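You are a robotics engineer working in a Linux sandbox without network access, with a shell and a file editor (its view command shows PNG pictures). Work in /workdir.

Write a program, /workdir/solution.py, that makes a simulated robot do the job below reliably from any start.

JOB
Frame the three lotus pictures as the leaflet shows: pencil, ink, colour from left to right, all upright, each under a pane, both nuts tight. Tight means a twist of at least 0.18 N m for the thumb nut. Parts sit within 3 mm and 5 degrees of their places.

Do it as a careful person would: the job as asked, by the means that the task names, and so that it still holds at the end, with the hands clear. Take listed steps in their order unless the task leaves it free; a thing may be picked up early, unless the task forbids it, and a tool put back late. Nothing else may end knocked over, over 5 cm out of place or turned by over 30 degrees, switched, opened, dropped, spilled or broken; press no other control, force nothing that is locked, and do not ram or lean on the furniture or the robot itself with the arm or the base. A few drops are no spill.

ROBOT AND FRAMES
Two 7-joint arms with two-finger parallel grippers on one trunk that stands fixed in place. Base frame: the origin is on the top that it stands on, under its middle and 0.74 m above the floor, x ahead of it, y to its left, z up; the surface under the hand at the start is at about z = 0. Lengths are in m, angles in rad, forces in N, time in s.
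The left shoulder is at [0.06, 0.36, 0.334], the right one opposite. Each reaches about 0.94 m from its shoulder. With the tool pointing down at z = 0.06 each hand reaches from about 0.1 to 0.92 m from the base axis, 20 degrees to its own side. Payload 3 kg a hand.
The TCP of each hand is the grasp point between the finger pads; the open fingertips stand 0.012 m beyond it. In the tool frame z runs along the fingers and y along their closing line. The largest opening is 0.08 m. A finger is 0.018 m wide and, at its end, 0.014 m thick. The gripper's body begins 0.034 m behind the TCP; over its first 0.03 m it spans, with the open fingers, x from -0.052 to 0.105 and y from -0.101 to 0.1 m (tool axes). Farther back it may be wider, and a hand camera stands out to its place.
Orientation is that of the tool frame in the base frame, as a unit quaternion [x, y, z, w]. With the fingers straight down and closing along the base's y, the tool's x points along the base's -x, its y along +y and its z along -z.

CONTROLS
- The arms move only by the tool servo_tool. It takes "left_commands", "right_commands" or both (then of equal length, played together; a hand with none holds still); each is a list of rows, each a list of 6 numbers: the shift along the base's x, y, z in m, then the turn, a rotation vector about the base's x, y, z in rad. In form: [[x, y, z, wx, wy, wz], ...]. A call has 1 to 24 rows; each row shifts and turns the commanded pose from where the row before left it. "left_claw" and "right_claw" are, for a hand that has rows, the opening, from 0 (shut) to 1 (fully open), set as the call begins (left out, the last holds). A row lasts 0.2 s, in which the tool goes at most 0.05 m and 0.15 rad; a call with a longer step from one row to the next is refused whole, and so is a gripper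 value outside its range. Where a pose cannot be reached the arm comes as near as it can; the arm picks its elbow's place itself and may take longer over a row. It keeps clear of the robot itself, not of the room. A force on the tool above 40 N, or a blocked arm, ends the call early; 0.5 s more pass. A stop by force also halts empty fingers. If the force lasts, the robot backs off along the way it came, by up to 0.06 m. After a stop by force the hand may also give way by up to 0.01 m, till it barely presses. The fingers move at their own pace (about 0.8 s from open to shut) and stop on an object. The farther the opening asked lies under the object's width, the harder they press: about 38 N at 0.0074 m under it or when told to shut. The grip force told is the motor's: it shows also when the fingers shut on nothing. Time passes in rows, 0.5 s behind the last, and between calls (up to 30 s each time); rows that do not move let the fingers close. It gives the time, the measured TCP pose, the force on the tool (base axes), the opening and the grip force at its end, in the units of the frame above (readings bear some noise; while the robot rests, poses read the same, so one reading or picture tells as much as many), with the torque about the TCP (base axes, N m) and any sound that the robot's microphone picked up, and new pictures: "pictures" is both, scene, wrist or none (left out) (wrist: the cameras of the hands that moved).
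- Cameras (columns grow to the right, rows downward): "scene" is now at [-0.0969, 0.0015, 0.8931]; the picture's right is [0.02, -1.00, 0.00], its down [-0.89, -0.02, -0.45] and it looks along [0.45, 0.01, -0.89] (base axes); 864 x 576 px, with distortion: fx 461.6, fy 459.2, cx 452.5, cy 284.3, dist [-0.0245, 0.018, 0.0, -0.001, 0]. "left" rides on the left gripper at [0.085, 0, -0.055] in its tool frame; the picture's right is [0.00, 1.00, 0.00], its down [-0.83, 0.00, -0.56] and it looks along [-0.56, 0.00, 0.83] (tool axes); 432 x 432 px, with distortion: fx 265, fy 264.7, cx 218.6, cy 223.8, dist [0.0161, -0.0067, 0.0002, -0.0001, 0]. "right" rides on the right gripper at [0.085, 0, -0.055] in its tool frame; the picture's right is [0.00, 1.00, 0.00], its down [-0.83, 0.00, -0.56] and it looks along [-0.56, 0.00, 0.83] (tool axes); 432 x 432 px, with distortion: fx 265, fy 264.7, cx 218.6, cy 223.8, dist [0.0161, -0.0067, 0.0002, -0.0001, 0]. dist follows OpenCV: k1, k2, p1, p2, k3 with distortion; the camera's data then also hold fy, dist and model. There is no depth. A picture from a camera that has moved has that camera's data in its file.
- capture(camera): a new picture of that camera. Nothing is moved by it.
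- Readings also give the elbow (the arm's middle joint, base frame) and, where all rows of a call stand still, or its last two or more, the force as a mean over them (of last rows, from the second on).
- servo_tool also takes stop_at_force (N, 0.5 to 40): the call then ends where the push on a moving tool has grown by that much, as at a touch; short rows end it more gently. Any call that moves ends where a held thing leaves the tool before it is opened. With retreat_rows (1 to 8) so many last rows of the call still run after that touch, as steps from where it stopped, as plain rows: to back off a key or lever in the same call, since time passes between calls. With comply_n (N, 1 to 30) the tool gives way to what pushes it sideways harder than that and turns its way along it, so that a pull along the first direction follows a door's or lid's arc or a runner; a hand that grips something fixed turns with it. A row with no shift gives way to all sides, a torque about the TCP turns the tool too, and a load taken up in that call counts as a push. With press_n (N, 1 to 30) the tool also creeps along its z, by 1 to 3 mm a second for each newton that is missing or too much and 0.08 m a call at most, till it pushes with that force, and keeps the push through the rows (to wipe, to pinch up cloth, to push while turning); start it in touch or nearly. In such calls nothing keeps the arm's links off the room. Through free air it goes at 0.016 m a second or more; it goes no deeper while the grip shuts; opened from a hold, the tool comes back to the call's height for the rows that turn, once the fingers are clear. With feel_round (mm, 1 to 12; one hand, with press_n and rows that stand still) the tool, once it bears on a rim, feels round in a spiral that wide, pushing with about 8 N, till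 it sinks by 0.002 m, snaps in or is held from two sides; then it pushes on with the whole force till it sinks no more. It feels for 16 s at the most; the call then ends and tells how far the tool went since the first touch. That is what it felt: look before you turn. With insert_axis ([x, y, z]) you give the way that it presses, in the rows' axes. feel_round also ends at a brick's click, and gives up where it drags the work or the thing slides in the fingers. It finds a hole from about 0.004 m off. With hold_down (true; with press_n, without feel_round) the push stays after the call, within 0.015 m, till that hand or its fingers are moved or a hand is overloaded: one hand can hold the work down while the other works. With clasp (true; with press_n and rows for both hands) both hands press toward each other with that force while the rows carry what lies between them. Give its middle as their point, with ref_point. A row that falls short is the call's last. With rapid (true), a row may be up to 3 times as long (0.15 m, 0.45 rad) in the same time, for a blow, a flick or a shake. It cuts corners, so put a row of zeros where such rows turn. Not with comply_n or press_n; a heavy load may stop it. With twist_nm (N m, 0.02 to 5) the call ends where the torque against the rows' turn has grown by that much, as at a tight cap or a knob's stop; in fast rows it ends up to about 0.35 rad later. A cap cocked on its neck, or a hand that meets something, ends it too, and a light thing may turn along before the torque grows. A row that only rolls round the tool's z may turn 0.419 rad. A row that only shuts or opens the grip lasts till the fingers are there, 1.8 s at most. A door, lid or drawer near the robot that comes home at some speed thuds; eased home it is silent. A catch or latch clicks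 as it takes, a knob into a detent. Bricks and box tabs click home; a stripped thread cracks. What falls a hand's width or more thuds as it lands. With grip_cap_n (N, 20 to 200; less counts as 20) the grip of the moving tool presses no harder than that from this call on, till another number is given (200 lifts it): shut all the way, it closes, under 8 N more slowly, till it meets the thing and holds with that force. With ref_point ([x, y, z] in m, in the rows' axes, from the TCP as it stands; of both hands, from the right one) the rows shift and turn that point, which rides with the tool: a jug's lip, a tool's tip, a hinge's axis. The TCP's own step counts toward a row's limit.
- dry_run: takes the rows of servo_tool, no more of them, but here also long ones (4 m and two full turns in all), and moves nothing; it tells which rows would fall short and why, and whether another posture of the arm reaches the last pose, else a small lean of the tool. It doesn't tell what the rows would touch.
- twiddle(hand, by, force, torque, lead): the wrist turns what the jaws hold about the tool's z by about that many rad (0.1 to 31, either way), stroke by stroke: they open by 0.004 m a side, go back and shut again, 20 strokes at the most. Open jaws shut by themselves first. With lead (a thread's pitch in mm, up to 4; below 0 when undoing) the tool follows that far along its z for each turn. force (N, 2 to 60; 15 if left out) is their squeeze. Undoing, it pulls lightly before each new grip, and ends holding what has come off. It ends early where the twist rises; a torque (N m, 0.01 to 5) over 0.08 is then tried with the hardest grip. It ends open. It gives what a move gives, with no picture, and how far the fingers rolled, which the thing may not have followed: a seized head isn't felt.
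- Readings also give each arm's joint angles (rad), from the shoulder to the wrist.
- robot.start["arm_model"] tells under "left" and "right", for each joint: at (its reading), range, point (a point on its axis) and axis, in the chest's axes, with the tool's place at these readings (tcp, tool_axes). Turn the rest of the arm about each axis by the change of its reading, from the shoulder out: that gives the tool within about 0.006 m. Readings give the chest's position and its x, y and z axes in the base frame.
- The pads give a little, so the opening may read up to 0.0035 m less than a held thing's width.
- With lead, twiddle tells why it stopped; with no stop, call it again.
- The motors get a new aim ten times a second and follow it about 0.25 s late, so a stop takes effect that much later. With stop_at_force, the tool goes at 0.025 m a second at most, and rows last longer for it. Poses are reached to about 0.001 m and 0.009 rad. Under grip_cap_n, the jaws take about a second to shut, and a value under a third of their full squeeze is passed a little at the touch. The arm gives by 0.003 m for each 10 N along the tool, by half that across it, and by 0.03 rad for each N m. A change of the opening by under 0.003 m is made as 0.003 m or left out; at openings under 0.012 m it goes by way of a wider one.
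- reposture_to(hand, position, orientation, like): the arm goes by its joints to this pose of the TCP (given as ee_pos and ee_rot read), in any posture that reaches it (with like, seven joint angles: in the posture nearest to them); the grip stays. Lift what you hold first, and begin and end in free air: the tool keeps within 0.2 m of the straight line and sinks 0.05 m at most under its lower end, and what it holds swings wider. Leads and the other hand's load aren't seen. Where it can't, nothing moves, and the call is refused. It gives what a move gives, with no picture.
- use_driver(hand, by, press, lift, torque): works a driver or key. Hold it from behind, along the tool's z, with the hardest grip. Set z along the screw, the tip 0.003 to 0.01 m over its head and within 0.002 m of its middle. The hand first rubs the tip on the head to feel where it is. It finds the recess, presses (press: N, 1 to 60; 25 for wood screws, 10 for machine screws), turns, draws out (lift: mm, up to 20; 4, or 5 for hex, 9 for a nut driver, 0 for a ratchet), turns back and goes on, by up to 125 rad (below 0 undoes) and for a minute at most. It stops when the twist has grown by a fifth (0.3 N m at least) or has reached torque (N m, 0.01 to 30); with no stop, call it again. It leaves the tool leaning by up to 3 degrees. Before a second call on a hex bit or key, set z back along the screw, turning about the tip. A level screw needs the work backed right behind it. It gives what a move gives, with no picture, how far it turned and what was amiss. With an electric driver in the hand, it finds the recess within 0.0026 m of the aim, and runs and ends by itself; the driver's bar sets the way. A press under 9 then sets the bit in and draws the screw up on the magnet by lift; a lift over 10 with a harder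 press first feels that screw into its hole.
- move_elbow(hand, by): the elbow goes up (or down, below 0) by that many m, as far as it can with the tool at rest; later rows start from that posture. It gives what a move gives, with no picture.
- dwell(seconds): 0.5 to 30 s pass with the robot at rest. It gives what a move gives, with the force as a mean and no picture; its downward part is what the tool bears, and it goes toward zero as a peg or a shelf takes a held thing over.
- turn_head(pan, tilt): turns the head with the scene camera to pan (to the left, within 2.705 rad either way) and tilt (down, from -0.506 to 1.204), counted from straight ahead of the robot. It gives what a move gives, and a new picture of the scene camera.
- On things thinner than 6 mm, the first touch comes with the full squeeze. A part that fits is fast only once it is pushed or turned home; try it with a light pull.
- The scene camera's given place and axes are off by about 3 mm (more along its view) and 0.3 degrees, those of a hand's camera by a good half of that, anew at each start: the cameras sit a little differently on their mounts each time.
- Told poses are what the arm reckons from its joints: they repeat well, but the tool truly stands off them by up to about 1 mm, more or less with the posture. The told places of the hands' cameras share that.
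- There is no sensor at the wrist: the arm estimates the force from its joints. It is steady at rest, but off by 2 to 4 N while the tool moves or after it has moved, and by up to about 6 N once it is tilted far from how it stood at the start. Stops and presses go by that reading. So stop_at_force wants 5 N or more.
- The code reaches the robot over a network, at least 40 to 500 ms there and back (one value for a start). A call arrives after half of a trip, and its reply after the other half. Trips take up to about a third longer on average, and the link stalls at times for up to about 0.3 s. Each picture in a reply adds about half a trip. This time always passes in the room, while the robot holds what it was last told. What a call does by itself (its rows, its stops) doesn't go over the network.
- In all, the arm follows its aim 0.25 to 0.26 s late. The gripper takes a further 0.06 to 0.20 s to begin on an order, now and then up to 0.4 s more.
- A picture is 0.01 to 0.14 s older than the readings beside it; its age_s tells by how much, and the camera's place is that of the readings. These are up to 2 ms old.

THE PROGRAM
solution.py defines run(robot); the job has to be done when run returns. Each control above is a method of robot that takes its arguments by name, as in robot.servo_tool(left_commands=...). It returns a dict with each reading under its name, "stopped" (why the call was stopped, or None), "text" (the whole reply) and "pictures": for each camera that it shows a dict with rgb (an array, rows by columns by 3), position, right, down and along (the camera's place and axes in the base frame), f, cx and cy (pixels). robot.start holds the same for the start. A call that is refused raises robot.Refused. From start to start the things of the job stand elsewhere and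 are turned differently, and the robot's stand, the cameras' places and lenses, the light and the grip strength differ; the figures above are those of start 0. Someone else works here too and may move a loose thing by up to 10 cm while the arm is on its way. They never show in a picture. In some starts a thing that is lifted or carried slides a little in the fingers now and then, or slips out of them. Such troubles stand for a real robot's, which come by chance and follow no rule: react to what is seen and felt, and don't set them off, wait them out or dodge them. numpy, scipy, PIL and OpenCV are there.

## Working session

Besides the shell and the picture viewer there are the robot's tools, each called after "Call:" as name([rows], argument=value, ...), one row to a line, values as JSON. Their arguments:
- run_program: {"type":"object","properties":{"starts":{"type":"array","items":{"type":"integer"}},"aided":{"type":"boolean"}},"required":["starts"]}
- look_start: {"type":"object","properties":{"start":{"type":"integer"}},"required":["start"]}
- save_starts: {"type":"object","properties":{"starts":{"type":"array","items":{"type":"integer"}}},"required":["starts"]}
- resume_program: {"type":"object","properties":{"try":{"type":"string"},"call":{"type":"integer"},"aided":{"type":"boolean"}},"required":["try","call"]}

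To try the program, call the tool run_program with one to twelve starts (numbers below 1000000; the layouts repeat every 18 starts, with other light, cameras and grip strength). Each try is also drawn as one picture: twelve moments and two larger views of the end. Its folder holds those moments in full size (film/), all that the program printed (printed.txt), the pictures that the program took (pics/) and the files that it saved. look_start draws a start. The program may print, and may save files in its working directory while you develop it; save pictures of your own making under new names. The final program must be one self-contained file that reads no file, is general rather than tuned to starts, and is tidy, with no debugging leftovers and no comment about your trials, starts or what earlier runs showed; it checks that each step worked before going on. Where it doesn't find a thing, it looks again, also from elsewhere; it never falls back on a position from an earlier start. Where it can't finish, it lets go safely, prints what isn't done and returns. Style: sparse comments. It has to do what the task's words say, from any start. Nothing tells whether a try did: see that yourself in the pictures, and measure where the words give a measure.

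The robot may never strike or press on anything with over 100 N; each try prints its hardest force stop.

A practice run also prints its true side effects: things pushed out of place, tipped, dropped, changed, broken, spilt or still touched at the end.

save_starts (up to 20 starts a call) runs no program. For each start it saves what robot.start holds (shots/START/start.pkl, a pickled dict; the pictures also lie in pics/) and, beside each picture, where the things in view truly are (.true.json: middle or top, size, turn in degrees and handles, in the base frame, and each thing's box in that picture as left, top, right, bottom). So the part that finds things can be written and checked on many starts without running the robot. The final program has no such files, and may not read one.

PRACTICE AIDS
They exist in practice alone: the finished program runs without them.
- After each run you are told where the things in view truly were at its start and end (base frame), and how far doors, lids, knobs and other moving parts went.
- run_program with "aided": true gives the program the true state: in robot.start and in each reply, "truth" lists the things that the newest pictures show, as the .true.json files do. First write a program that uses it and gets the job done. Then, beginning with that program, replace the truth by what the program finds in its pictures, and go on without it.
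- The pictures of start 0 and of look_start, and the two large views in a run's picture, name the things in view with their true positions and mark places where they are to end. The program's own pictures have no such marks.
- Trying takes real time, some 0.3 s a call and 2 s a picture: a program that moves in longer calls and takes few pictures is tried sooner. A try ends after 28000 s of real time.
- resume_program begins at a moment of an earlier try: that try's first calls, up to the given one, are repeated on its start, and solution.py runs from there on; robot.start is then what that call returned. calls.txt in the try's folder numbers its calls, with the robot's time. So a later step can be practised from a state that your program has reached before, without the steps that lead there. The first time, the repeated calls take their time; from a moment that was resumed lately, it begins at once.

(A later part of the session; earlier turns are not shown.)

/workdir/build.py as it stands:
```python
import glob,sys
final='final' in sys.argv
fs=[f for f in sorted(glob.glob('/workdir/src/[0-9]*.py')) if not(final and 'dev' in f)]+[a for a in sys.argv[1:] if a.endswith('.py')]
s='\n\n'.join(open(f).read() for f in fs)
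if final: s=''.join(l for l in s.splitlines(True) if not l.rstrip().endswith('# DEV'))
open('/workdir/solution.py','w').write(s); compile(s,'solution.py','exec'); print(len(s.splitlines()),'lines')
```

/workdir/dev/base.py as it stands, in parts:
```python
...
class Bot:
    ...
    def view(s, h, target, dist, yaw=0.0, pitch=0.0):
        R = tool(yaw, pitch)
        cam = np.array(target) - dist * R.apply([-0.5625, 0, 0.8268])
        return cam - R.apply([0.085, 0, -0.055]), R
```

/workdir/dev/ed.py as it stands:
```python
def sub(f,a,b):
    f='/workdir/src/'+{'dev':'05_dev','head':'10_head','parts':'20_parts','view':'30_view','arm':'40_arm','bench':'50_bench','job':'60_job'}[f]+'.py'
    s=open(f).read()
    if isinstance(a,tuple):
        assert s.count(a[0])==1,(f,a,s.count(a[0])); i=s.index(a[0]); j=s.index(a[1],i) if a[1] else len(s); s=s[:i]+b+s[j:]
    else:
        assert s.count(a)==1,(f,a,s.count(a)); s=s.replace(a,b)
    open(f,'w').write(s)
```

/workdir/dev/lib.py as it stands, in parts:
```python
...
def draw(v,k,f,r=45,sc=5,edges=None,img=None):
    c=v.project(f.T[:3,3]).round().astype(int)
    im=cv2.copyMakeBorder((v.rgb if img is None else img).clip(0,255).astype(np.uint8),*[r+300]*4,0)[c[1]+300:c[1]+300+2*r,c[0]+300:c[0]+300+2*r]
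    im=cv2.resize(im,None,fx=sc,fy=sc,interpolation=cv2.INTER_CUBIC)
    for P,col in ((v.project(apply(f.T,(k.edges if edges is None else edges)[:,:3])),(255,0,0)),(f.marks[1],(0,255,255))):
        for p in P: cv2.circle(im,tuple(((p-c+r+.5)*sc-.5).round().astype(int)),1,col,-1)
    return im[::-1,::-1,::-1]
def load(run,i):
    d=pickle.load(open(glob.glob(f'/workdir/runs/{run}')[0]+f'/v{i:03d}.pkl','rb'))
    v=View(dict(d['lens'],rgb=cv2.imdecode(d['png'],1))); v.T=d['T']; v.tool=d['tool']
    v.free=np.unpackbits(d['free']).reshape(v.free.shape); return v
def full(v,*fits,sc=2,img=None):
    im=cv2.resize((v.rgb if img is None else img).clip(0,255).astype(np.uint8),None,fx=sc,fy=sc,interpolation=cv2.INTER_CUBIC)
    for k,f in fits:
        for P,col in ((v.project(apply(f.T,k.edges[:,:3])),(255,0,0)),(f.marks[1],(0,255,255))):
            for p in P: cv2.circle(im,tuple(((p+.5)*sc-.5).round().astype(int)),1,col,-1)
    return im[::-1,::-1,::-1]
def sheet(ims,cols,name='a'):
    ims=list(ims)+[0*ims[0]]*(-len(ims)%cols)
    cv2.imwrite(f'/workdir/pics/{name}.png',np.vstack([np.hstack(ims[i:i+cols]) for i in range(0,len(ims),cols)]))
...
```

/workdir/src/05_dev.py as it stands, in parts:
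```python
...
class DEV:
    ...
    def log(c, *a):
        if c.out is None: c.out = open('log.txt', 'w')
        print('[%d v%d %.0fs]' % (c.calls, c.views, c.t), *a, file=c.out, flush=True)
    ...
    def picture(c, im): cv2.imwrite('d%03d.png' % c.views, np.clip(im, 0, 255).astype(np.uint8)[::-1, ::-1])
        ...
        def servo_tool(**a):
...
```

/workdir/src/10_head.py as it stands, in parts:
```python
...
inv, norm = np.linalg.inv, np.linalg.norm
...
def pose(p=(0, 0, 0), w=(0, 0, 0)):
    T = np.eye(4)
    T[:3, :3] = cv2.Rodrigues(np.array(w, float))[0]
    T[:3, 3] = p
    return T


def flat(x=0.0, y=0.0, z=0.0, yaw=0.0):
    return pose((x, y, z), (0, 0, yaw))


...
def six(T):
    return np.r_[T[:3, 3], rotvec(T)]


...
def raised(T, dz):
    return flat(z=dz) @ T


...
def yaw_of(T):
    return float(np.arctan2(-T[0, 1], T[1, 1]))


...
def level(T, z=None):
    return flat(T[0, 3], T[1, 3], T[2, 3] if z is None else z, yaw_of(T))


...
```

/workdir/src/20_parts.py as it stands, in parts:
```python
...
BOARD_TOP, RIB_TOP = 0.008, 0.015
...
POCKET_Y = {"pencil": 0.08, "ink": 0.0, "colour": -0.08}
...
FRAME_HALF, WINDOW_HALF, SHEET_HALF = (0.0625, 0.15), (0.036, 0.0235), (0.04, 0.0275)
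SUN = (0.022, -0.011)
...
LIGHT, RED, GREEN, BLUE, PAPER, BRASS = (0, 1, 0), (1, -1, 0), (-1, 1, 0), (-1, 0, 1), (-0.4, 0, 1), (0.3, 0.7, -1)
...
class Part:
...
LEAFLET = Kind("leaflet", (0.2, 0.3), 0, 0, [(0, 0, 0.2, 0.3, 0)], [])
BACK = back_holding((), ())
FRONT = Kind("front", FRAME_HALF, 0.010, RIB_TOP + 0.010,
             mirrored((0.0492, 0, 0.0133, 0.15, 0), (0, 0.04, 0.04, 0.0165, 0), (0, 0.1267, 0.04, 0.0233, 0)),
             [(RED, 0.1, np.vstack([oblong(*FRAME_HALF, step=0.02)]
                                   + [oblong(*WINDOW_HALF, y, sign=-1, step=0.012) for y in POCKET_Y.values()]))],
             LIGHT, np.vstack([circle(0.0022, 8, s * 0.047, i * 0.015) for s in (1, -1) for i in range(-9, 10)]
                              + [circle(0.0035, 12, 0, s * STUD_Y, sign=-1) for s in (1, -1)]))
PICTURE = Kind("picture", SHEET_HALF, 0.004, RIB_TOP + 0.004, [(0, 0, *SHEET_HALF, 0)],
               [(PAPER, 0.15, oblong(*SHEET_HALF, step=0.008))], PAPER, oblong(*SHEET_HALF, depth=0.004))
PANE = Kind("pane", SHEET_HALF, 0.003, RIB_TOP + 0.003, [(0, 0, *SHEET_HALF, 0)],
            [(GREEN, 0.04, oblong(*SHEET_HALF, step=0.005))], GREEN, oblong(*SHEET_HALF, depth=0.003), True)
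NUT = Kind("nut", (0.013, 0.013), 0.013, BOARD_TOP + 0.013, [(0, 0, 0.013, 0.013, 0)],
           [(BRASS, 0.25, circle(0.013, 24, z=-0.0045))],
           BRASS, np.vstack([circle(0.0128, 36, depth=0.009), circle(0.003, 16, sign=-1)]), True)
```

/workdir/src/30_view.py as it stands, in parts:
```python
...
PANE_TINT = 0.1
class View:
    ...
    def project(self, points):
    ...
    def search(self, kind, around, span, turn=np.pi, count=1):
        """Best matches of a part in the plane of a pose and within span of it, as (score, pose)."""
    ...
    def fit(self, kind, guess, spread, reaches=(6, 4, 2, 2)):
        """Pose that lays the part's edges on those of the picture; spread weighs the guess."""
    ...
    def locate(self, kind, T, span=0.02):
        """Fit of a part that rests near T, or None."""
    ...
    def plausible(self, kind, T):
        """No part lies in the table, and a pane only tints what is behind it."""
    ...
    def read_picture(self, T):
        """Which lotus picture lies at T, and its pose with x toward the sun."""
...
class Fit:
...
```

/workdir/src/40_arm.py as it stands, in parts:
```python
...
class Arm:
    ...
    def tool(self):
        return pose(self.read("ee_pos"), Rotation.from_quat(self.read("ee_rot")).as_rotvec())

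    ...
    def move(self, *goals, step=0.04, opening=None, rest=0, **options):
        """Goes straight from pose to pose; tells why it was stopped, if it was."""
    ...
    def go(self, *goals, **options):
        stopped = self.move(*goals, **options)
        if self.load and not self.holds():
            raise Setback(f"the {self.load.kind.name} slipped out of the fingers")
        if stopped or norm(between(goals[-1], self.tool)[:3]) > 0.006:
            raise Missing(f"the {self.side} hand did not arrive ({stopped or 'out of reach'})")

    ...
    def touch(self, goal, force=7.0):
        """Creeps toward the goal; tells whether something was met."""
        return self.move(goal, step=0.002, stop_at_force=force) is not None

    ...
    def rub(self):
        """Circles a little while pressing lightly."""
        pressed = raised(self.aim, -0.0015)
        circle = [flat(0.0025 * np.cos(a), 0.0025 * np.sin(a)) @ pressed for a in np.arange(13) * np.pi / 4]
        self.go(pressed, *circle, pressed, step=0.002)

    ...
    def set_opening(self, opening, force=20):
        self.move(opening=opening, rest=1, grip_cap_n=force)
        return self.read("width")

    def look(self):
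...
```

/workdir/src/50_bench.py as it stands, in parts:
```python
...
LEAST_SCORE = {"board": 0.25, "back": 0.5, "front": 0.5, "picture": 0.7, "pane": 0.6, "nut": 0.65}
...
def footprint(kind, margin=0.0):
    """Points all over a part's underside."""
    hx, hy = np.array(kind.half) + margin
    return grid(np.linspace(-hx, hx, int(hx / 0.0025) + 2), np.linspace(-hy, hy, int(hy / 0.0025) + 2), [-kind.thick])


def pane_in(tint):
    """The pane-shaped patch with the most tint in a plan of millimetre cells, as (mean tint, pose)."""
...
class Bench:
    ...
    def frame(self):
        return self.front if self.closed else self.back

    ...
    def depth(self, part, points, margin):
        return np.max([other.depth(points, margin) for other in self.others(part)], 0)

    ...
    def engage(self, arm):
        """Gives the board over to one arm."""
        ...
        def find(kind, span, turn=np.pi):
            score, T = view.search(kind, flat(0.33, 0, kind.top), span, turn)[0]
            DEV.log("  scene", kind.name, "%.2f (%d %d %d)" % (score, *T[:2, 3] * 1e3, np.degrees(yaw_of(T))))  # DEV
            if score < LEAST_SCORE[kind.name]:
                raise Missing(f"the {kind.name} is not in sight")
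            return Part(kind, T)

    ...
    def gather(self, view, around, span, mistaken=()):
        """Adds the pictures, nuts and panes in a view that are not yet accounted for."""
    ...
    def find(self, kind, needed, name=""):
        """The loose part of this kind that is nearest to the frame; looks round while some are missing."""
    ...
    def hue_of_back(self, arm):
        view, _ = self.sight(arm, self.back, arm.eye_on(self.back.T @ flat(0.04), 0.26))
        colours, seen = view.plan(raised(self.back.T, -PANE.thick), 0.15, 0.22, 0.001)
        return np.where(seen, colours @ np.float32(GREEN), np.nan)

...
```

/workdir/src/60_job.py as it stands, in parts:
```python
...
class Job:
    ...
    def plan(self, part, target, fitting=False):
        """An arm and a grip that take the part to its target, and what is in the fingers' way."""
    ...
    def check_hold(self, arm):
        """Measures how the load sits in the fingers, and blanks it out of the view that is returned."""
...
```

```bash
cd /workdir && grep -m14 reposture runs/015_start2/log.txt | cut -c1-150; grep -c ELBOW runs/015_start2/log.txt; grep -v "hop\|reposture\|servo_tool" runs/015_start2/log.txt | sed -n '/BRING picture colour/,$p' | head -62 | cut -c1-150; grep -m3 "40 N" runs/015_start2/log.txt | cut -c1-250
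```

```text
[4 v0 5s]     reposture_to left [419.6 380.2 360.3] F [1.4, -0.7, -0.1] [-0.05 -0.61 -0.    2.58 -0.    1.17 -0.05] w 0.08 
[7 v0 10s]     reposture_to right [ 420.8 -379.2  359.8] F [1.7, 1.1, 0.9] [-0.05 -0.61 -0.    2.58 -0.    1.17 -0.05] w 0.08 
[11 v1 22s]     reposture_to right [282.6  38.5 156.1] F [0.9, -0.1, -0.9] [0.67 0.18 0.26 2.32 0.41 1.   0.65] w 0.08 
[15 v2 26s]     reposture_to right [266.7  65.3 126.5] F [1.2, -0.8, 1.9] [ 1.13  0.37 -0.    2.1  -0.04  1.18 -0.05] w 0.08 
[27 v7 44s]     reposture_to right [ 419.4 -379.6  360.2] F [-0.1, 0.2, 1.0] [-0.05 -0.61 -0.    2.58 -0.    1.18 -0.06] w 0.08 
[30 v7 48s]     reposture_to left [284.3  34.2 157.3] F [1.1, 0.3, 0.4] [0.37 0.05 0.47 2.5  0.41 0.99 0.54] w 0.08 
[34 v8 56s]     reposture_to left [267.6   6.6 127.9] F [2.2, 0.1, 0.6] [ 1.29  0.22 -0.23  2.33 -0.02  1.09 -0.13] w 0.08 
[46 v13 74s]     reposture_to left [423.3 248.1 119.8] F [0.8, 0.4, -0.8] [0.05 0.17 0.2  2.45 0.1  1.02 0.18] w 0.08 
[68 v16 105s]     reposture_to left [289.8 115.1 125.3] F [0.4, 0.1, 0.6] [0.22 0.   0.47 2.66 0.39 0.91 0.38] w 0.06 
[72 v17 109s]     reposture_to left [295.6 356.1 120.3] F [0.7, 1.0, 0.0] [-0.   -0.18  0.02  2.9   0.01  0.92  0.01] w 0.08 
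[96 v20 144s]     reposture_to left [287.7  35.9 125. ] F [0.9, 0.4, 0.6] [0.37 0.14 0.46 2.5  0.39 0.9  0.53] w 0.06 
[100 v21 149s]     reposture_to left [293.8 249.9 119.4] F [0.9, 0.0, -0.2] [ 0.29 -0.13  0.07  2.85  0.22  0.91  0.17] w 0.08 
[120 v24 178s]     reposture_to left [286.6 -45.1 124.9] F [0.5, 0.4, -0.2] [0.62 0.28 0.32 2.3  0.4  0.92 0.64] w 0.06 
[124 v25 184s]     reposture_to left [419.8 380.5 360.2] F [0.2, -1.1, -0.2] [-0.05 -0.61 -0.    2.58  0.    1.17 -0.06] w 0.08 
0
[102 v22 150s] BRING picture colour left
[104 v23 152s]   sight left picture [262.03 249.68  19.12   0.    -0.47 -20.44] moved [ 0.21 -0.1   0.02  0.01 -0.34  1.03] 1.00
[106 v23 157s]   at grip [ 0.35 -0.34 -0.02  3.31  1.55  1.02] [ -2.78  10.6  500.     0.  ] [0.325, 0.176, 0.108, 2.897, 0.333, 0.559, 0.089]
[107 v23 158s]   shut 0.054 21.6
[110 v24 165s]   hold [ 0.04 -0.43 -0.16  1.14 -1.3  -0.82] ['1.00', '1.00'] 28
[110 v24 165s]   frame again [ 0.06  0.09 -0.08 19.12  7.83 -0.27] 0.95 39
[116 v24 174s]   seated picture [-0.1   0.23  0.5  -0.85 -5.47  3.14]
[122 v25 180s]   sight left picture [255.73 -45.04  23.96  -0.05  -0.02 -16.67] moved [ -0.38  -0.78  -0.49 -18.69  -2.48   0.82] 1.00
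[122 v25 180s]   off picture 0.5023976956483635 [-0.06 -0.05 -0.1  -0.09]
[122 v25 180s] LAID colour picture
[129 v26 189s]   sight right pane [ 253.42 -179.99   17.88   -0.04    0.09  -21.37] moved [-2.05 -0.26 -0.12 -0.04  0.09 -2.8 ] 1.00
[129 v26 189s] BRING pane  right
[133 v27 193s]   sight right back [257.33  34.54  27.08   0.05  -0.06 -19.21] moved [-0.24 -0.07 -0.02 -0.75 -0.17  1.52] 1.00
[135 v28 196s]   sight right pane [ 253.21 -179.99   17.85    0.07    0.23  -19.13] moved [-0.21 -0.   -0.03  0.11  0.14  2.23] 1.00
[138 v28 202s]   at grip [ 0.17  0.44 -0.25  1.22 -7.37  0.21] [ -2.78  11.6  500.     0.  ] [0.494, 0.213, 0.159, 2.827, 0.524, 0.56, 0.168]
[139 v28 204s]   shut 0.054 22.2
[142 v29 210s]   hold [ 0.3   0.56  0.46 -1.65 -1.99 -1.22] ['1.00', '1.00'] 29
[142 v29 210s]   frame again [  0.3    0.38  -0.22 -20.55   0.35  -0.23] 0.95 39
[150 v29 222s]   seated pane [ 0.63 -0.14  1.33  4.36  0.04 -1.37]
[151 v29 226s]   rubbed pane [-0.27  0.36  0.73  2.42  0.06 -0.88] [-2.0, 1.8, 3.2]
[157 v30 233s]   sight right back [257.35  35.16  27.1    0.3   -0.03 -18.52] moved [-0.26  0.23 -1.41 20.81 -0.31  0.92] 0.99
[157 v30 233s]   tint 0.044 [-3. 77.  0.  0.  0.  0.]
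[161 v31 238s]    best pane [258.9  115.29  27.6  -18.09   0.18 -20.31] 0.0
[161 v31 238s] SETBACK the pane is not where it was
[169 v32 249s]   scene board 0.54 (346 34 -1)
[169 v32 249s]   scene front 0.72 (420 32 -1)
[169 v32 249s]   scene back 0.77 (256 36 -1)
[169 v32 249s]   found nut 0.86 (348 378 -1)
[169 v32 249s]   found nut 0.86 (371 -324 -1)
[169 v32 249s]   found pane 0.82 (383 -182 -1)
[169 v32 249s]   found pane 0.81 (252 -284 -1)
[173 v33 258s]   sight right back [257.34  35.27  27.06   0.05  -0.11 -19.43] moved [ 1.34 -0.73  0.06  0.05 -0.12  5.19] 1.00
[173 v33 258s]   tint 0.045 [-2. 77.  0.  0.  0.  0.]
[203 v39 299s]   found pencil 0.73 (677 -212 89)
[203 v39 299s]   found pencil 0.71 (639 -223 -1)
[210 v40 309s]   found pencil 0.80 (402 148 178)
[217 v41 318s]   sight right pane [ 383.26 -182.64   17.92   -0.04    0.09  -18.68] moved [-0.72  0.11 -0.08 -0.04  0.09 -0.11] 1.00
[217 v41 318s] BRING pane  right
[221 v42 324s]   sight right back [257.08  35.16  27.1    0.05  -0.16 -19.03] moved [-0.26 -0.11  0.04 -0.   -0.05  0.4 ] 1.00
[223 v43 326s]   sight right pane [ 383.46 -182.71   17.83    0.05    0.52  -18.82] moved [ 0.2  -0.08 -0.09  0.1   0.43 -0.13] 1.00
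[226 v43 332s]   at grip [-0.09  0.16 -0.33  4.25  6.86 -4.97] [ -2.78  11.6  500.     0.  ] [0.358, 0.379, 0.072, 2.48, 0.281, 0.764, 0.202]
[227 v43 334s]   shut 0.054 21.5
[230 v44 339s]   hold [ 0.15  0.23  0.54 -1.98  0.38 -0.46] ['1.00', '1.00'] 30
[230 v44 339s]   frame again [  0.55   0.28  -0.39 -22.36  -0.78  -0.  ] 0.91 42
[238 v44 350s]   seated pane [ 0.18  0.07  4.76 -1.42  0.23  3.33]
[239 v44 354s]   rubbed pane [-0.32  0.27  3.56 -3.36  0.26  3.83] [0.0, 1.4, 4.4]
[242 v45 358s]   hold [ 0.05 -0.03  0.13  7.48  2.87 -2.04] ['1.00', '1.00'] 30
[242 v45 358s]   frame again [-0.31  0.27 -0.1   1.5   2.52  0.81] 0.91 39
[246 v45 364s]   seated pane [ 0.25  0.22  3.9   2.17  0.42 -1.03]
[247 v45 368s]   rubbed pane [-0.55  0.72  3.7   2.17  0.42 -1.03] [1.8, 0.9, 3.8]
[250 v46 371s]   hold [ 0.01 -0.    0.05  1.87  1.17 -0.38] ['1.00', '1.00'] 30
[250 v46 371s]   frame again [-0.16  0.42  0.24 -0.84 -1.28 -0.36] 0.96 41
[260 v46 385s]   seated pane [ 0.34  1.17  3.72 -2.88 -1.43  0.98]
[261 v46 389s]   rubbed pane [-0.06  0.37  3.42 -4.82 -1.41  1.48] [-0.2, 2.4, 3.9]
[264 v47 392s]   hold [ 0.01 -0.01  0.23  7.91  1.65 -0.63] ['1.00', '1.00'] 30
[264 v47 392s]   frame again [ 0.06  0.38 -0.05  1.96  0.04  0.17] 0.91 42
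[270 v47 401s]   seated pane [ 0.4   0.23  3.7  -2.74 -1.84  1.66]
[271 v47 405s]   rubbed pane [-0.3  -0.07  3.4  -5.17 -1.83  0.22] [-0.7, 0.4, 4.8]
[274 v48 408s]   hold [ 0.01 -0.02  0.1   4.31  3.45 -0.95] ['1.00', '1.00'] 30
[274 v48 408s]   frame again [ 0.32 -0.41 -0.02 -0.97 -0.81 -0.88] 0.91 42
[284 v48 422s]   seated pane [0.54 0.26 3.84 0.64 0.42 2.05]
[285 v48 426s]   rubbed pane [-1.06  0.36  3.54 -1.33 -1.49  2.57] [-1.3, 0.7, 4.5]
[360 v56 539s]     servo_tool right [255.9 116.9  40.7] F [1.8, -0.2, 2.1] [0.01 0.08 0.07] w 0.054 stopped in row 3 (right hand): the force on the tool passed its limit at 40 N (the readings are from after the stop); the commanded pose is now the me
[370 v57 556s]     servo_tool right [255.3 116.6  40.8] F [1.5, -0.5, 0.9] [ 0.13  0.16 -0.01] w 0.0541 stopped in row 3 (right hand): the force on the tool passed its limit at 40 N (the readings are from after the stop); the commanded pose is now th
[382 v57 578s]       ['stops so far: 2, the hardest at 40 N']
```

```bash
cd /workdir && grep -B3 "passed its limit" runs/015_start2/log.txt | cut -c1-120 | head -12; cd dev; cat > t1.py <<'E'
from lib import *
a=cv2.imread('/workdir/runs/015_start2/d030.png'); a=cv2.copyMakeBorder(cv2.resize(a,(605,413)),0,192,0,0,0)
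v=load('015_start2',40)
sheet([full(load('015_start2',29),sc=1.4),full(load('015_start2',30),sc=1.4),a,full(v,(PICTURE,Fit(flat(.402,.148,.019),0,([],[]))),sc=1.4)],2)
E
python t1.py
```

```text
[355 v56 533s]    hop [-0.42  0.2  -0.71  1.52  0.99 -4.37] 0.55
[357 v56 536s]    hop [ 0.48 -0.    0.39  1.58  1.25  3.87] 0.58
[359 v56 538s]    hop [-0.02 -0.    0.09  1.58  1.25  3.87] 0.18
[360 v56 539s]     servo_tool right [255.9 116.9  40.7] F [1.8, -0.2, 2.1] [0.01 0.08 0.07] w 0.054 stopped in row 3 (ri
--
[364 v57 547s]   frame again [-0.09  0.73  0.06  0.54 -1.22 -0.82] 0.91 41
[367 v57 552s]    hop [-0.86  0.06 -0.12 -2.57  0.5   3.42] 0.96
[369 v57 554s]    hop [ 0.14  0.16  0.38  2.78  2.28 -0.06] 0.19
[370 v57 556s]     servo_tool right [255.3 116.6  40.8] F [1.5, -0.5, 0.9] [ 0.13  0.16 -0.01] w 0.0541 stopped in row 3
--
[512 v73 780s]   frame again [-0.67  0.42 -0.05 -1.71  0.17  1.06] 0.91 39
[515 v73 785s]    hop [-0.91 -0.05 -0.51  1.94 -1.49 -0.5 ] 0.91
```

View /workdir/pics/a.png

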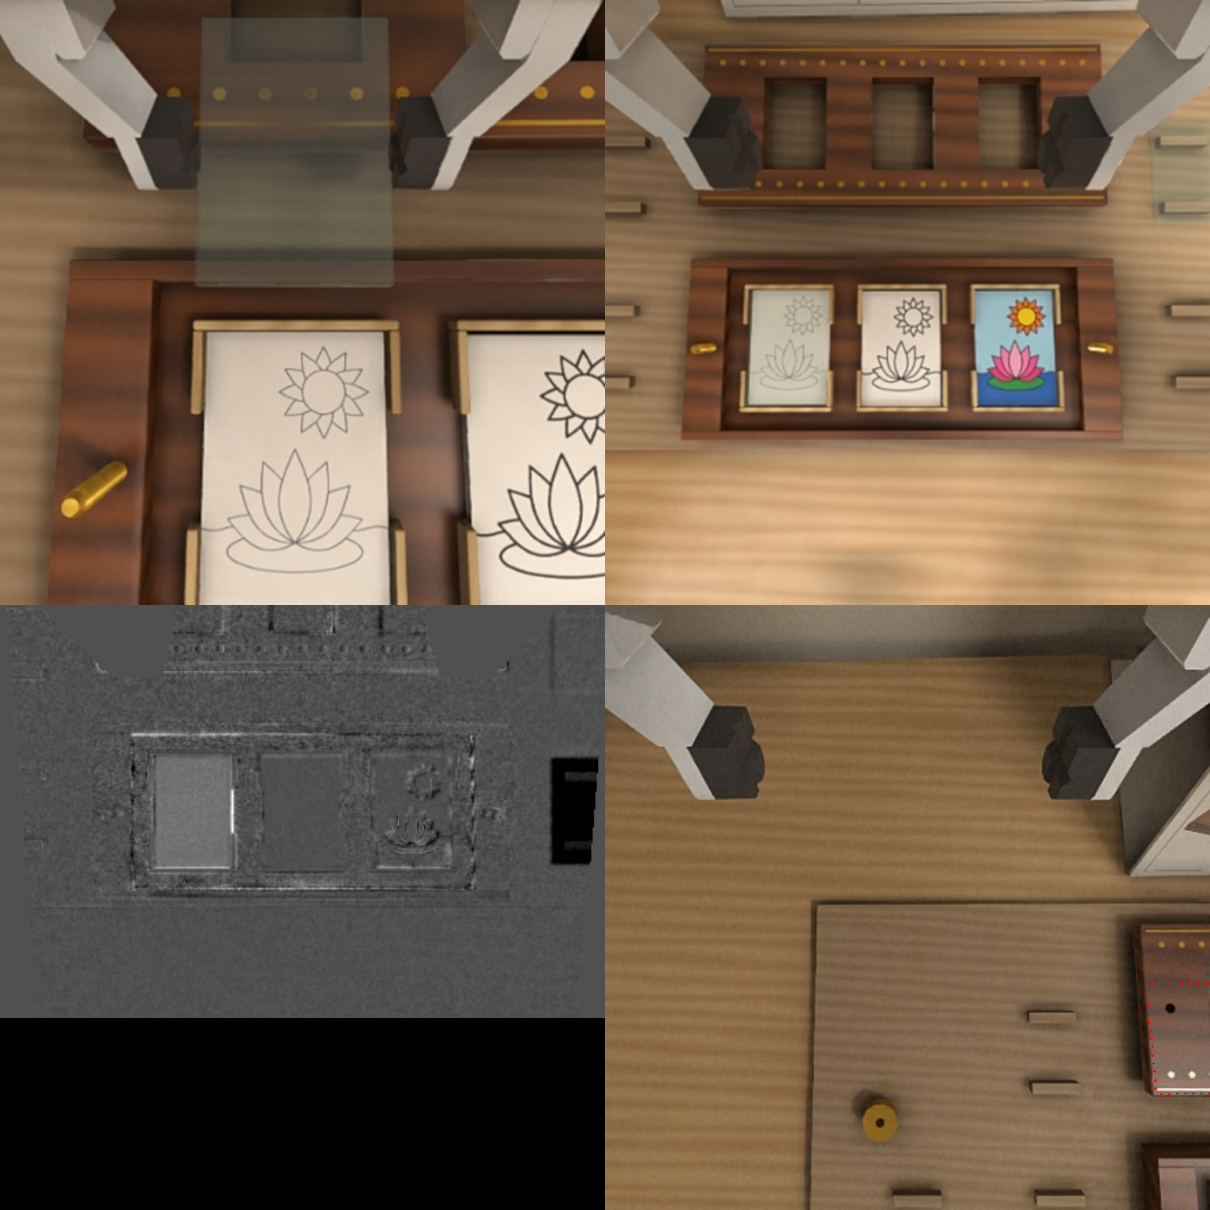

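```bash
cd /workdir/dev && python - <<'E'
from ed import sub
sub('bench',('        change = np.nan_to_num(','        pane.T = self.back.T @ place'),'''        before, now = self.hue_before, self.hue_of_back(self.engage(self.watcher))
        paper = np.nanmedian(before[130:170, 200:240])
        change = np.nan_to_num((now - before) * np.sign(paper + PANE_TINT - before))
        tint, place = pane_in(np.clip(cv2.medianBlur(np.float32(change), 5) / PANE_TINT_ON_PAPER, -1, 1))
        DEV.log("  tint %.3f" % tint, six(place) * 1e3)  # DEV
        DEV.picture(change * 800 + 80)  # DEV
        if tint < 0.5:
            return False
''')
sub('view','PANE_TINT = 0.1\n','PANE_TINT, PANE_TINT_ON_PAPER = 0.1, 0.04\n')
sub('bench',('        self.gather(view, self.board.T @ flat(-0.03)','    def find(self, kind, needed'),'''        for kind in (PICTURE, NUT, PANE):
            for part in self.new_parts(view, kind, self.board.T @ flat(-0.03), (0.25, 0.54), self.mistaken):
                self.loose.append(part)

    def new_parts(self, view, kind, around, span, mistaken=()):
        """The parts of a kind in a view that are not yet accounted for."""
        laid = [Part(PICTURE, self.frame.T @ flat(y=POCKET_Y[name]), name) for name in self.pictures]
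        for score, T in view.search(kind, level(around, kind.top), span, count=14 if kind is PANE else 6):
            if score < LEAST_SCORE[kind.name] or not view.plausible(kind, T) or self.leaflet.depth(T[None, :3, 3]) > 0:
                continue
            name, T = view.read_picture(T) if kind is PICTURE else ("", T)
            parts = [*self.others(None), *laid, *mistaken]
            known = [p.T for p in parts if p.kind is kind and p.name == name]
            known += [p.T @ flat(*SUN) for p in parts if kind is NUT and p.name == "colour"]
            *there, here, beside = view.project([K[:3, 3] for K in known + [T, T @ flat(0.015)]])
            if all(norm(pixel - here) > norm(beside - here) for pixel in there):
                DEV.log("  found", name or kind.name, "%.2f (%d %d %d)" % (score, *T[:2, 3] * 1e3, np.degrees(yaw_of(T))))  # DEV
                yield Part(kind, T, name)

''')
sub('bench','''            self.gather(arm.look(), T, (0.2, 0.22))
''','''            view = arm.look()
            self.loose += [part for part in self.new_parts(view, kind, T, (0.2, 0.22)) if view.locate(kind, part.T)]
''')
sub('bench','''    def others(self, part):
        leaflet = Part(LEAFLET, self.board.T @ pose((0.17, 0, -BOARD_TOP), (0, -1, 0)) @ flat(0.15))
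''','''    @property
    def leaflet(self):
        """A wedge behind the board that takes in the standing leaflet."""
        return Part(LEAFLET, self.board.T @ pose((0.17, 0, -BOARD_TOP), (0, -1, 0)) @ flat(0.15))

    def others(self, part):
''')
sub('bench','(self.board, leaflet, back,','(self.board, self.leaflet, back,')
sub('job','for z in (-0.0005, 0.0005)','for z in (-0.0001, 0.0007)')
sub('job','''            fit = self.check_hold(arm).locate(frame.kind, frame.T, 0.01)
            if not fit:
''','''            fit = self.check_hold(arm).fit(frame.kind, level(frame.T, self.bench.frame_top), RESTING, (10, 6, 4, 2, 2))
            if fit.support < 0.5:
''')
sub('job','goal = frame.T @ seat @ inv(arm.hold)','goal = level(frame.T, self.bench.frame_top) @ seat @ inv(arm.hold)')
sub('bench','''    @property
    def leaflet''','''    @property
    def frame_top(self):
        return BACK.top + self.closed * FRONT.thick

    @property
    def leaflet''')
sub('bench','level(self.front.T, BACK.top + FRONT.thick)','level(self.front.T, self.frame_top)')
sub('view','CELL = 0.002\n','CELL = 0.002\nRESTING = [0.005, 0.005, 2e-4, 1e-3, 1e-3, 0.05]  # spread of a pose that lies level at a known height\n')
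sub('view','[0.005, 0.005, 2e-4, 2e-3, 2e-3, turn]','[*RESTING[:5], turn]')
sub('arm',('    def touch(','    def line_up'),'''    def touch(self, goal):
        """Creeps toward the goal; tells whether something was met."""
        return self.move(goal, step=0.0016, stop_at_force=6.5) is not None

    def bear_down(self, depth):
        """Creeps down until something is met, and leans on it lightly."""
        if self.touch(raised(self.aim, -depth)):
            self.go(raised(self.aim, -0.0015))

''')
sub('arm',('    def rub(','    def holds'),'''    def rub(self):
        circle = [flat(0.0025 * np.cos(a), 0.0025 * np.sin(a)) @ self.aim for a in np.arange(11) * np.pi / 4]
        self.go(*circle, raised(self.aim, -0.0005), step=0.002)

''')
sub('job','arm.touch(raised(arm.aim, -depth - 0.0055), 6)','arm.bear_down(depth + 0.0055)')
sub('job','> 0.3 * depth:','> slack:')
sub('job','< min(0.35 * depth, 0.002):','< slack:')
sub('job','''        aside = flat(0.035 if kind is NUT else 0.093)
''','''        aside, slack = flat(0.035 if kind is NUT else 0.093), min(0.4 * depth, 0.002)
''')
sub('job','arm.touch(raised(end, -0.005), 6)','arm.bear_down(0.013)')
E
cd .. && echo "DEV.SPOIL={'pane':0.0016,'picture':0.0016}" > dev/x_spoil.py && python build.py dev/x_spoil.py
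```

```text
1221 lines
```

Call:
run_program(starts=[2,6])

```text
start 2: the program ran to its end; ended at 1289 s after 890 calls; force stops 1, the hardest at 56 N; side effects: none; picture: runs/016_start2/film.png
truly, at the start (base frame, m): frame back middle [0.258, 0.035, 0.029], turned -91.0 degrees; pencil picture middle [0.392, 0.247, 0.017], turned -91.0 degrees; acrylic pane middle [0.384, -0.183, 0.017], turned -91.0 degrees; ink picture middle [0.264, 0.355, 0.017], turned -91.0 degrees; acrylic pane middle [0.252, -0.285, 0.017], turned -91.0 degrees; colour picture middle [0.262, 0.25, 0.017], turned -91.0 degrees; acrylic pane middle [0.254, -0.18, 0.017], turned -91.0 degrees; frame front middle [0.423, 0.031, 0.02], turned -91.0 degrees; thumb nut middle [0.348, 0.38, 0.015], turned 79.0 degrees; thumb nut middle [0.37, -0.327, 0.015], turned 20.0 degrees; framing leaflet middle [0.623, -0.037, 0.133], turned -90.0 degrees; framing board middle [0.343, 0.033, 0.008], turned -91.0 degrees
truly, at the end (base frame, m): frame back middle [0.266, 0.136, 0.029], turned -92.0 degrees; pencil picture middle [0.269, 0.216, 0.022], turned -92.0 degrees; acrylic pane middle [0.266, 0.136, 0.026], turned -92.0 degrees; ink picture middle [0.265, 0.136, 0.022], turned -92.0 degrees; acrylic pane middle [0.263, 0.056, 0.026], turned -93.0 degrees; colour picture middle [0.263, 0.057, 0.022], turned -92.0 degrees; acrylic pane middle [0.27, 0.215, 0.026], turned -92.0 degrees; frame front middle [0.424, 0.083, 0.02], turned -93.0 degrees; thumb nut middle [0.358, 0.433, 0.015], turned 77.0 degrees; thumb nut middle [0.363, -0.274, 0.015], turned 19.0 degrees
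Setback: the grip missed the pane
Setback: the grip missed the pane
Setback: the grip missed the pane
Setback: the grip missed the pane
Setback: the pane is not where it was
Setback: no loose pane is in sight
Setback: no loose pane is in sight
Setback: the pane is not where it was
Setback: no loose pane is in sight
Setback: no loose pane is in sight
Setback: no loose pane is in sight
Setback: no loose pane is in sight
Setback: no loose pane is in sight
Setback: no loose pane is in sight
Setback: no loose pane is in sight
Setback: no loose pane is in sight
Not done: pane, frame front, thumb nut, thumb nut

start 6: the program ran to its end; ended at 884 s after 512 calls; force stops 0; side effects: none; picture: runs/016_start6/film.png
truly, at the start (base frame, m): frame back middle [0.27, -0.07, 0.029], turned -90.0 degrees; pencil picture middle [0.4, 0.145, 0.017], turned -90.0 degrees; acrylic pane middle [0.4, -0.285, 0.017], turned -90.0 degrees; ink picture middle [0.27, 0.25, 0.017], turned -90.0 degrees; acrylic pane middle [0.27, -0.39, 0.017], turned -90.0 degrees; colour picture middle [0.27, 0.145, 0.017], turned -90.0 degrees; acrylic pane middle [0.27, -0.285, 0.017], turned -90.0 degrees; frame front middle [0.435, -0.07, 0.02], turned -90.0 degrees; thumb nut middle [0.313, 0.337, 0.011], turned 26.0 degrees; thumb nut middle [0.408, -0.36, 0.015], turned 71.0 degrees; framing leaflet middle [0.625, -0.07, 0.133], turned -90.0 degrees; framing board middle [0.355, -0.07, 0.008], turned -90.0 degrees
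truly, at the end (base frame, m): frame back middle [0.279, 0.078, 0.029], turned -91.0 degrees; pencil picture middle [0.28, 0.158, 0.022], turned -91.0 degrees; acrylic pane middle [0.391, -0.191, 0.017], turned -93.0 degrees; ink picture middle [0.279, 0.078, 0.022], turned -91.0 degrees; acrylic pane middle [0.257, -0.29, 0.017], turned -93.0 degrees; colour picture middle [0.277, -0.002, 0.022], turned -91.0 degrees; acrylic pane middle [0.279, 0.158, 0.026], turned -91.0 degrees; frame front middle [0.436, 0.024, 0.02], turned -93.0 degrees; thumb nut middle [0.334, 0.439, 0.01], turned 15.0 degrees; thumb nut middle [0.395, -0.265, 0.015], turned 68.0 degrees
Setback: the grip missed the picture
Setback: the grip missed the pane
Setback: the grip missed the pane
Setback: the grip missed the pane
Setback: the grip missed the pane
Setback: the grip missed the pane
Setback: the grip missed the pane
Setback: the grip missed the pane
Setback: the grip missed the pane
Setback: the grip missed the pane
Setback: the grip missed the pane
Setback: the grip missed the pane
Setback: the grip missed the pane
Setback: the grip missed the pane
Setback: the grip missed the pane
Setback: the grip missed the pane
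Not done: pane, pane, pane, frame front, thumb nut, thumb nut
```

```bash
cd /workdir && cat > dev/lg.sh <<'E'
#!/bin/bash
# lg.sh RUN from-regex n
grep -v "hop\|reposture\|servo_tool.*changed by as\|stops so far" /workdir/runs/$1/log.txt | sed -n "/$2/,\$p" | head -${3:-40} | sed 's/  */ /g; s/\([0-9]\.[0-9]\)[0-9]\+/\1/g' | cut -c1-${4:-130}
E
chmod +x dev/lg.sh; grep "SPOIL\|seated\|rubbed\|proud\|tint\|LAID\|SETB\|shut\|limit" runs/016_start6/log.txt | head -40 | cut -c1-120;  dev/lg.sh 016_start6 "BRING pane" 34
```

```text
[53 v15 77s]   shut 0.0541 18.2
[56 v16 80s]   SPOIL [-0.5  -1.52]
[61 v16 87s]   seated picture [ 0.1   0.04  7.01  1.12 -2.35 -0.29]
[62 v16 91s]   rubbed picture [ 0.3  -0.36  5.01  3.55 -2.35  1.15] [3.3, -1.9, 0.6]
[74 v17 106s]   seated picture [ 0.56 -0.53  0.63 -6.01 -1.55  0.12]
[80 v18 112s] LAID pencil picture
[89 v20 125s]   shut 0.0541 19.4
[92 v21 131s]   SPOIL [-0.61  1.48]
[97 v21 138s]   seated picture [ 0.39 -0.81  0.68 -4.27  1.55  1.17]
[103 v22 145s] LAID ink picture
[112 v24 157s]   shut 0.0541 19.0
[115 v25 163s]   SPOIL [ 1.53 -0.46]
[122 v25 173s]   seated picture [ 0.3  -0.25  3.39  0.71 -0.65 -0.81]
[123 v25 176s]   rubbed picture [ 0.3   0.05  1.59  3.15 -0.64  0.62] [1.3, -0.4, 0.2]
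[134 v27 196s]   shut 0.0 0.1
[134 v27 196s] SETBACK the grip missed the picture
[146 v29 214s] LAID colour picture
[159 v32 231s]   shut 0.0541 19.0
[162 v33 237s]   SPOIL [-0.6  -1.48]
[169 v33 247s]   seated pane [ 0.27  0.16  1.69  3.83  1.36 -2.05]
[170 v33 250s]   rubbed pane [0.27 0.16 1.19 2.39 1.36 0.38] [1.4, 1.6, 2.9]
[176 v34 257s]   tint 0.887 [ 0. 82.  0.  0.  0.  0.]
[183 v34 274s]   shut 0.0 0.4
[183 v34 274s] SETBACK the grip missed the pane
[195 v36 293s]   tint 0.890 [ 1. 82.  0.  0.  0.  0.]
[199 v37 298s]   tint 0.887 [ 1. 82.  0.  0.  0.  0.]
[206 v37 315s]   shut 0.0 14.3
[206 v37 315s] SETBACK the grip missed the pane
[218 v39 335s]   tint 0.891 [ 1. 82.  0.  0.  0.  0.]
[222 v40 339s]   tint 0.892 [ 1. 82.  0.  0.  0.  0.]
[229 v40 357s]   shut 0.0 6.4
[229 v40 357s] SETBACK the grip missed the pane
[241 v42 379s]   tint 0.891 [-1. 82.  0.  0.  0.  0.]
[245 v43 383s]   tint 0.877 [-1. 82.  0.  0.  0.  0.]
[252 v43 400s]   shut 0.0 19.0
[252 v43 400s] SETBACK the grip missed the pane
[264 v45 422s]   tint 0.877 [-1. 83.  0.  0.  0.  0.]
[268 v46 426s]   tint 0.884 [-2. 83.  0.  0.  0.  0.]
[275 v46 443s]   shut 0.0 18.8
[275 v46 443s] SETBACK the grip missed the pane
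[150 v30 218s] BRING pane right
[154 v31 222s] sight right back [271.9 -70.3 27.0 0.0 0. 7.6] moved [ 0.1 -0.3 -0.1 -0.1 -0.0 0.0] 0.9
[156 v32 225s] sight right pane [ 269.8 -284.8 17.8 0.0 0.0 1.8] moved [-0.1 -0.0 -0.1 0.0 0.0 0.4] 1.0
[158 v32 230s] at grip [-0.0 -0.2 -0.9 2.3 3.4 -0.4 ] [ -2.7 12. 500. 0. ] [0.1, 0.1, 0.0, 2.9, 0.2, 0.5, 0.0]
[159 v32 231s] shut 0.0 19.0
[162 v33 237s] hold [ 0.5 -0.2 0.1 1.3 3.7 2.2] ['1.0', '1.0'] 30
[162 v33 237s] frame again [ 0.1 -0.1 0.0 0. 0.0 0. ] 1.0 43
[162 v33 237s] SPOIL [-0.6 -1.4]
[169 v33 247s] seated pane [ 0.2 0.1 1.6 3.8 1.3 -2.0]
[170 v33 250s] rubbed pane [0.2 0.1 1.1 2.3 1.3 0.3] [1.4, 1.6, 2.9]
[176 v34 257s] sight right back [270.1 -70.9 27.0 0.1 -0.0 15.3] moved [-1.9 -0.3 -0.0 0.0 -0.0 7.7] 0.9
[176 v34 257s] tint 0.8 [ 0. 82. 0. 0. 0. 0.]
[176 v34 257s] off pane 1.8 [-0.1 -0.1 3.1 3.1]
[176 v34 257s] BRING pane left
[182 v34 271s] at grip [-0.2 0.1 -0.6 -5.9 -1.2 -2.0] [ -2.7 12.8 500. 0. ] [0.4, 0.4, 0.4, 2.4, 0.2, 0.6, 0.6]
[183 v34 274s] shut 0.0 0.4
[183 v34 274s] SETBACK the grip missed the pane
[191 v35 283s] scene board 0.5 (356 -70 0)
[191 v35 283s] scene front 0.6 (432 -68 1)
[191 v35 283s] scene back 0.7 (266 -44 1)
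[191 v35 283s] found nut 0.8 (408 -358 0)
[191 v35 283s] found nut 0.8 (308 332 0)
[191 v35 283s] found pane 0.7 (400 -286 0)
[191 v35 283s] found pane 0.6 (270 -392 0)
[195 v36 293s] sight right back [270.3 -43.7 27.0 0.0 -0. 13.0] moved [ 4.3 0.2 0.0 0.1 -0. -11.5] 0.8
[195 v36 293s] tint 0.8 [ 1. 82. 0. 0. 0. 0.]
[199 v37 298s] sight right back [270.2 -43.9 27.1 0.1 0. 12.7 ] moved [-0.0 -0.2 0.0 0.0 0. -0.4 ] 0.9
[199 v37 298s] tint 0.8 [ 1. 82. 0. 0. 0. 0.]
[199 v37 298s] off pane 1.8 [-0.1 -0.1 3.1 3.1]
[199 v37 298s] BRING pane left
[205 v37 312s] at grip [ 0.1 -0.3 -0.7 4.2 3.1 0.1] [ -2.7 12.8 500. 0. ] [0.3, 0.3, 0.4, 2.5, 0.2, 0.6, 0.6]
[206 v37 315s] shut 0.0 14.3
[206 v37 315s] SETBACK the grip missed the pane
[214 v38 325s] scene board 0.5 (356 -70 0)
```

```bash
cd /workdir && dev/lg.sh 016_start6 "123 v25" 12 150; grep -B4 "limit" runs/016_start2/log.txt | cut -c1-150| head; grep "SPOIL\|seated\|rubbed\|proud\|tint\|LAID\|SETB\|limit" runs/016_start2/log.txt | head -48 | cut -c1-90; cd dev && python - <<'E'
from ed import sub
sub('arm',('    def rub(','    def holds'),'')
sub('job',('            elif kind.half == SHEET_HALF and','            if arm.tool[2, 3] - goal[2, 3] < slack'),'')
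sub('job','arm.set_opening(0, grip.force)','arm.set_opening(grip.width - 0.009, grip.force)')
sub('job','for attempt in range(5):','for attempt, shift in enumerate(RETRY_SHIFTS):')
sub('job','@ seat @ inv(arm.hold)','@ seat @ flat(*shift) @ inv(arm.hold)')
sub('job','LOWEST_CARRY = 0.026\n','LOWEST_CARRY = 0.026\nRETRY_SHIFTS = 0.0007 * np.array([(0, 0), (0, 0), (-1, 0), (1, 0), (0, -1), (0, 1)])\n')
sub('bench','footprint(part.kind, -0.002) * [1, 1, 0]','footprint(part.kind, -0.0045) * [1, 1, 0]')
sub('job','(0.003, 0.002))','(0.004, 0.002))')
E
cd .. && python build.py dev/x_spoil.py
```

```text
[123 v25 176s] rubbed picture [ 0.3 0.0 1.5 3.1 -0.6 0.6] [1.3, -0.4, 0.2]
[129 v26 183s] best picture [ 274.5 -152.2 35.5 -3.3 31.5 5.6] 0.8
[129 v26 183s] sight left picture [ 274.5 -152.2 35.5 -3.3 31.5 5.6] moved [ 2.3 -3.7 9.9 -6.5 32.1 3.8] 0.8
[129 v26 183s] off picture 2.1 [12.7 10.2 12.6 10.1 ]
[129 v26 183s] BRING picture colour left
[131 v27 187s] best picture [ 273.1 -152.2 33.9 -3.0 17.2 6.3] 0.8
[131 v27 187s] sight left picture [ 273.1 -152.2 33.9 -3.0 17.2 6.3] moved [ -1.4 0.0 -1.5 0.3 -14.2 0.7] 0.8
[133 v27 194s] at grip [-0.2 0.0 -0.4 0.1 2.7 -1.5] [ -2.7 11. 500. 0. ] [0.6, 0.6, 0.4, 1.9, 0.2, 0.8, 0.8]
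[134 v27 196s] shut 0.0 0.1
[134 v27 196s] SETBACK the grip missed the picture
[142 v28 206s] scene board 0.5 (356 -70 0)
[142 v28 206s] scene front 0.6 (432 -66 1)
[65 v17 100s]   hold [ 0.   -0.01  0.19  4.43 -3.53 -1.93] ['1.00', '1.00'] 28
[65 v17 100s]   frame again [ 2.25  1.57 -0.03 -0.05  0.   -2.19] 1.00 41
[68 v17 105s]    hop [-0.19 -0.46 -0.06  3.24  4.09  0.32] 0.44
[70 v17 108s]    hop [-0.19 -0.16  0.44  3.22  2.15  0.32] 0.22
[71 v17 110s]     servo_tool left [259.8 116.8  35.1] F [0.4, 1.8, 1.8] [-0.07 -0.05  0.06] w 0.054 stopped in row 7 (left hand): the force on the too
[56 v16 86s]   SPOIL [1.36 0.84]
[61 v16 93s]   seated picture [ 0.52 -0.16  6.28  2.62  1.86 -1.11]
[62 v16 96s]   rubbed picture [ 0.32  0.34  4.48  4.49 -4.47 -1.6 ] [0.7, 1.8, -0.7]
[71 v17 110s]     servo_tool left [259.8 116.8  35.1] F [0.4, 1.8, 1.8] [-0.07 -0.05  0.06
[72 v17 110s]   seated picture [ 0.69  0.16  0.06  3.58 -1.73  2.06]
[78 v18 118s] LAID pencil picture
[90 v21 136s]   SPOIL [-0.66 -1.46]
[97 v21 146s]   seated picture [-0.13  0.11  5.95 -0.93  0.97  3.17]
[98 v21 150s]   rubbed picture [-0.23  0.21  4.45  0.98  0.94  2.58] [1.0, 0.4, 0.2]
[108 v22 164s]   seated picture [-0.3  -0.16  0.13 -2.59 -2.78 -0.3 ]
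[114 v23 170s] LAID ink picture
[126 v26 190s]   SPOIL [0.08 1.6 ]
[135 v26 202s]   seated picture [ 0.45 -0.47  5.45 -0.82 -1.01  0.64]
[136 v26 205s]   rubbed picture [ 0.15  0.23  3.55  3.07  0.88 -0.35] [0.1, 1.8, 0.1]
[152 v27 227s]   seated picture [ 0.33  0.16  0.57  5.02  2.19 -2.33]
[158 v28 233s] LAID colour picture
[177 v32 262s]   SPOIL [ 1.38 -0.81]
[190 v32 280s]   seated pane [ 0.19  0.37  1.16  2.06  0.3  -1.63]
[196 v33 286s]   tint 0.988 [ 0. 82.  0.  0.  0.  0.]
[203 v33 302s] SETBACK the grip missed the pane
[215 v35 322s]   tint 0.986 [ 0. 82.  0.  0.  0.  0.]
[219 v36 327s]   tint 0.987 [ 0. 82.  0.  0.  0.  0.]
[226 v36 343s] SETBACK the grip missed the pane
[238 v38 364s]   tint 0.983 [ 0. 82.  0.  0.  0.  0.]
[242 v39 368s]   tint 0.981 [ 0. 82.  0.  0.  0.  0.]
[249 v39 384s] SETBACK the grip missed the pane
[261 v41 405s]   tint 0.982 [ 0. 82.  0.  0.  0.  0.]
[265 v42 410s]   tint 0.982 [ 0. 82.  0.  0.  0.  0.]
[272 v42 426s] SETBACK the grip missed the pane
[284 v44 447s]   tint 0.981 [ 1. 81.  0.  0.  0.  0.]
[288 v45 451s]   tint 0.980 [ 0. 81.  0.  0.  0.  0.]
[295 v45 465s]   proud -0.19
[299 v45 470s]   proud -0.29
[300 v45 471s] LAID pencil pane
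[319 v49 501s]   SPOIL [ 1.42 -0.74]
[328 v49 514s]   seated pane [-0.1   0.14  1.14  0.85  0.82  0.14]
[334 v50 520s]   tint 0.986 [0. 0. 0. 0. 0. 0.]
[341 v50 535s]   proud -0.34
[345 v50 540s]   proud -0.24
[346 v50 541s] LAID ink pane
[365 v54 571s]   SPOIL [ 1.29 -0.95]
[370 v54 578s]   seated pane [-0.16  0.16  1.22 -1.08 -0.13 -0.17]
[371 v54 581s]   rubbed pane [ 0.84  0.86  0.72  2.8  -0.22 -1.15] [0.2, 2.8, 6.4]
[377 v55 589s]   tint 0.480 [ -38.    -71.      0.      0.      0.   -863.94]
[381 v56 594s] SETBACK the pane is not where it was
[393 v58 615s]   tint 0.424 [ -38.    -71.      0.      0.      0.   -811.58]
[430 v65 662s] SETBACK no loose pane is in sight
[442 v67 680s]   tint 0.407 [ -9.   -77.     0.     0.     0.   157.08]
1215 lines
```

```bash
cd /workdir/dev; grep "v5[1-5] .*sight right back" ../runs/016_start2/log.txt | cut -c1-100; cat > t1.py <<'E'
from lib import *
P=[]
for i in (52,55):
    v=load('016_start2',i); f=v.locate(BACK,flat(.266,.136,.027,-.03),0.03); print(six(f.T)*1e3,f.support)
    P.append(v.plan(raised(f.T,-.003),.07,.15,.001)[0])
a,b=P
for n,(i,j) in dict(sky=(85,88),water=(35,50),paper=(80,150),lotus=(55,70),sun=(95,59),wood=(70,110)).items():
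    print(n,np.exp(a[i-1:i+2,j-1:j+2].mean((0,1)))-12,np.exp(b[i-1:i+2,j-1:j+2].mean((0,1)))-12)
ims=[np.dstack([((b-a)@np.float32(w))*800+128]*3) for w in (GREEN,(0,1,-1),(-.5,1,-.5))]+[np.exp(b)[...,::-1]-12]
ims=[cv2.resize(i.clip(0,255).astype(np.uint8)[::-1,::-1],(604,282)) for i in ims]
v=load('016_start6',26); f=v.locate(PICTURE,flat(.272,-.1485,.0255)); g=v.fit(PICTURE,flat(.272,-.15,.024),RESTING,(3,2,2)); print(g.support,six(g.T)*1e3)
ims+=[cv2.copyMakeBorder(draw(v,PICTURE,x,75,4,img=np.dstack([v.rgb@np.float32(PAPER)*1.5+50]*3) if k else None),2,2,2,2,0) for k,x in enumerate((f,g))]
cv2.imwrite('../pics/a.png',np.vstack([np.hstack(ims[i:i+2]) for i in (0,2,4)]))
E
python t1.py
```

```text
[357 v52 554s]   sight right back [264.86 137.34  27.01   0.15  -0.03 -43.2 ] moved [ 0.04  0.01 -0.
[377 v55 589s]   sight right back [265.66 135.99  27.06   0.05  -0.03 -40.06] moved [ 0.62 -1.54  0.
[264.86 137.34  27.01   0.15  -0.03 -43.2 ] 0.9861111111111112
[265.66 135.99  27.06   0.05  -0.03 -40.06] 0.9861111111111112
sky [152.04 183.46 187.26] [137.05 168.75 168.65]
water [ 66.73 106.   167.64] [ 80.7  109.44 154.52]
paper [201.41 194.27 174.08] [197.43 190.11 170.08]
lotus [239.58 160.43 176.2 ] [211.88 150.43 159.85]
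sun [225.71 179.42  37.98] [193.04 159.86  60.37]
wood [105.15  68.98  50.46] [101.39  66.7   49.16]
   best picture [ 273.24 -150.39   22.36    3.57   -3.42    5.21] 0.85
0.9615384615384616 [ 273.12 -150.51   23.88    0.      0.05    6.49]
```

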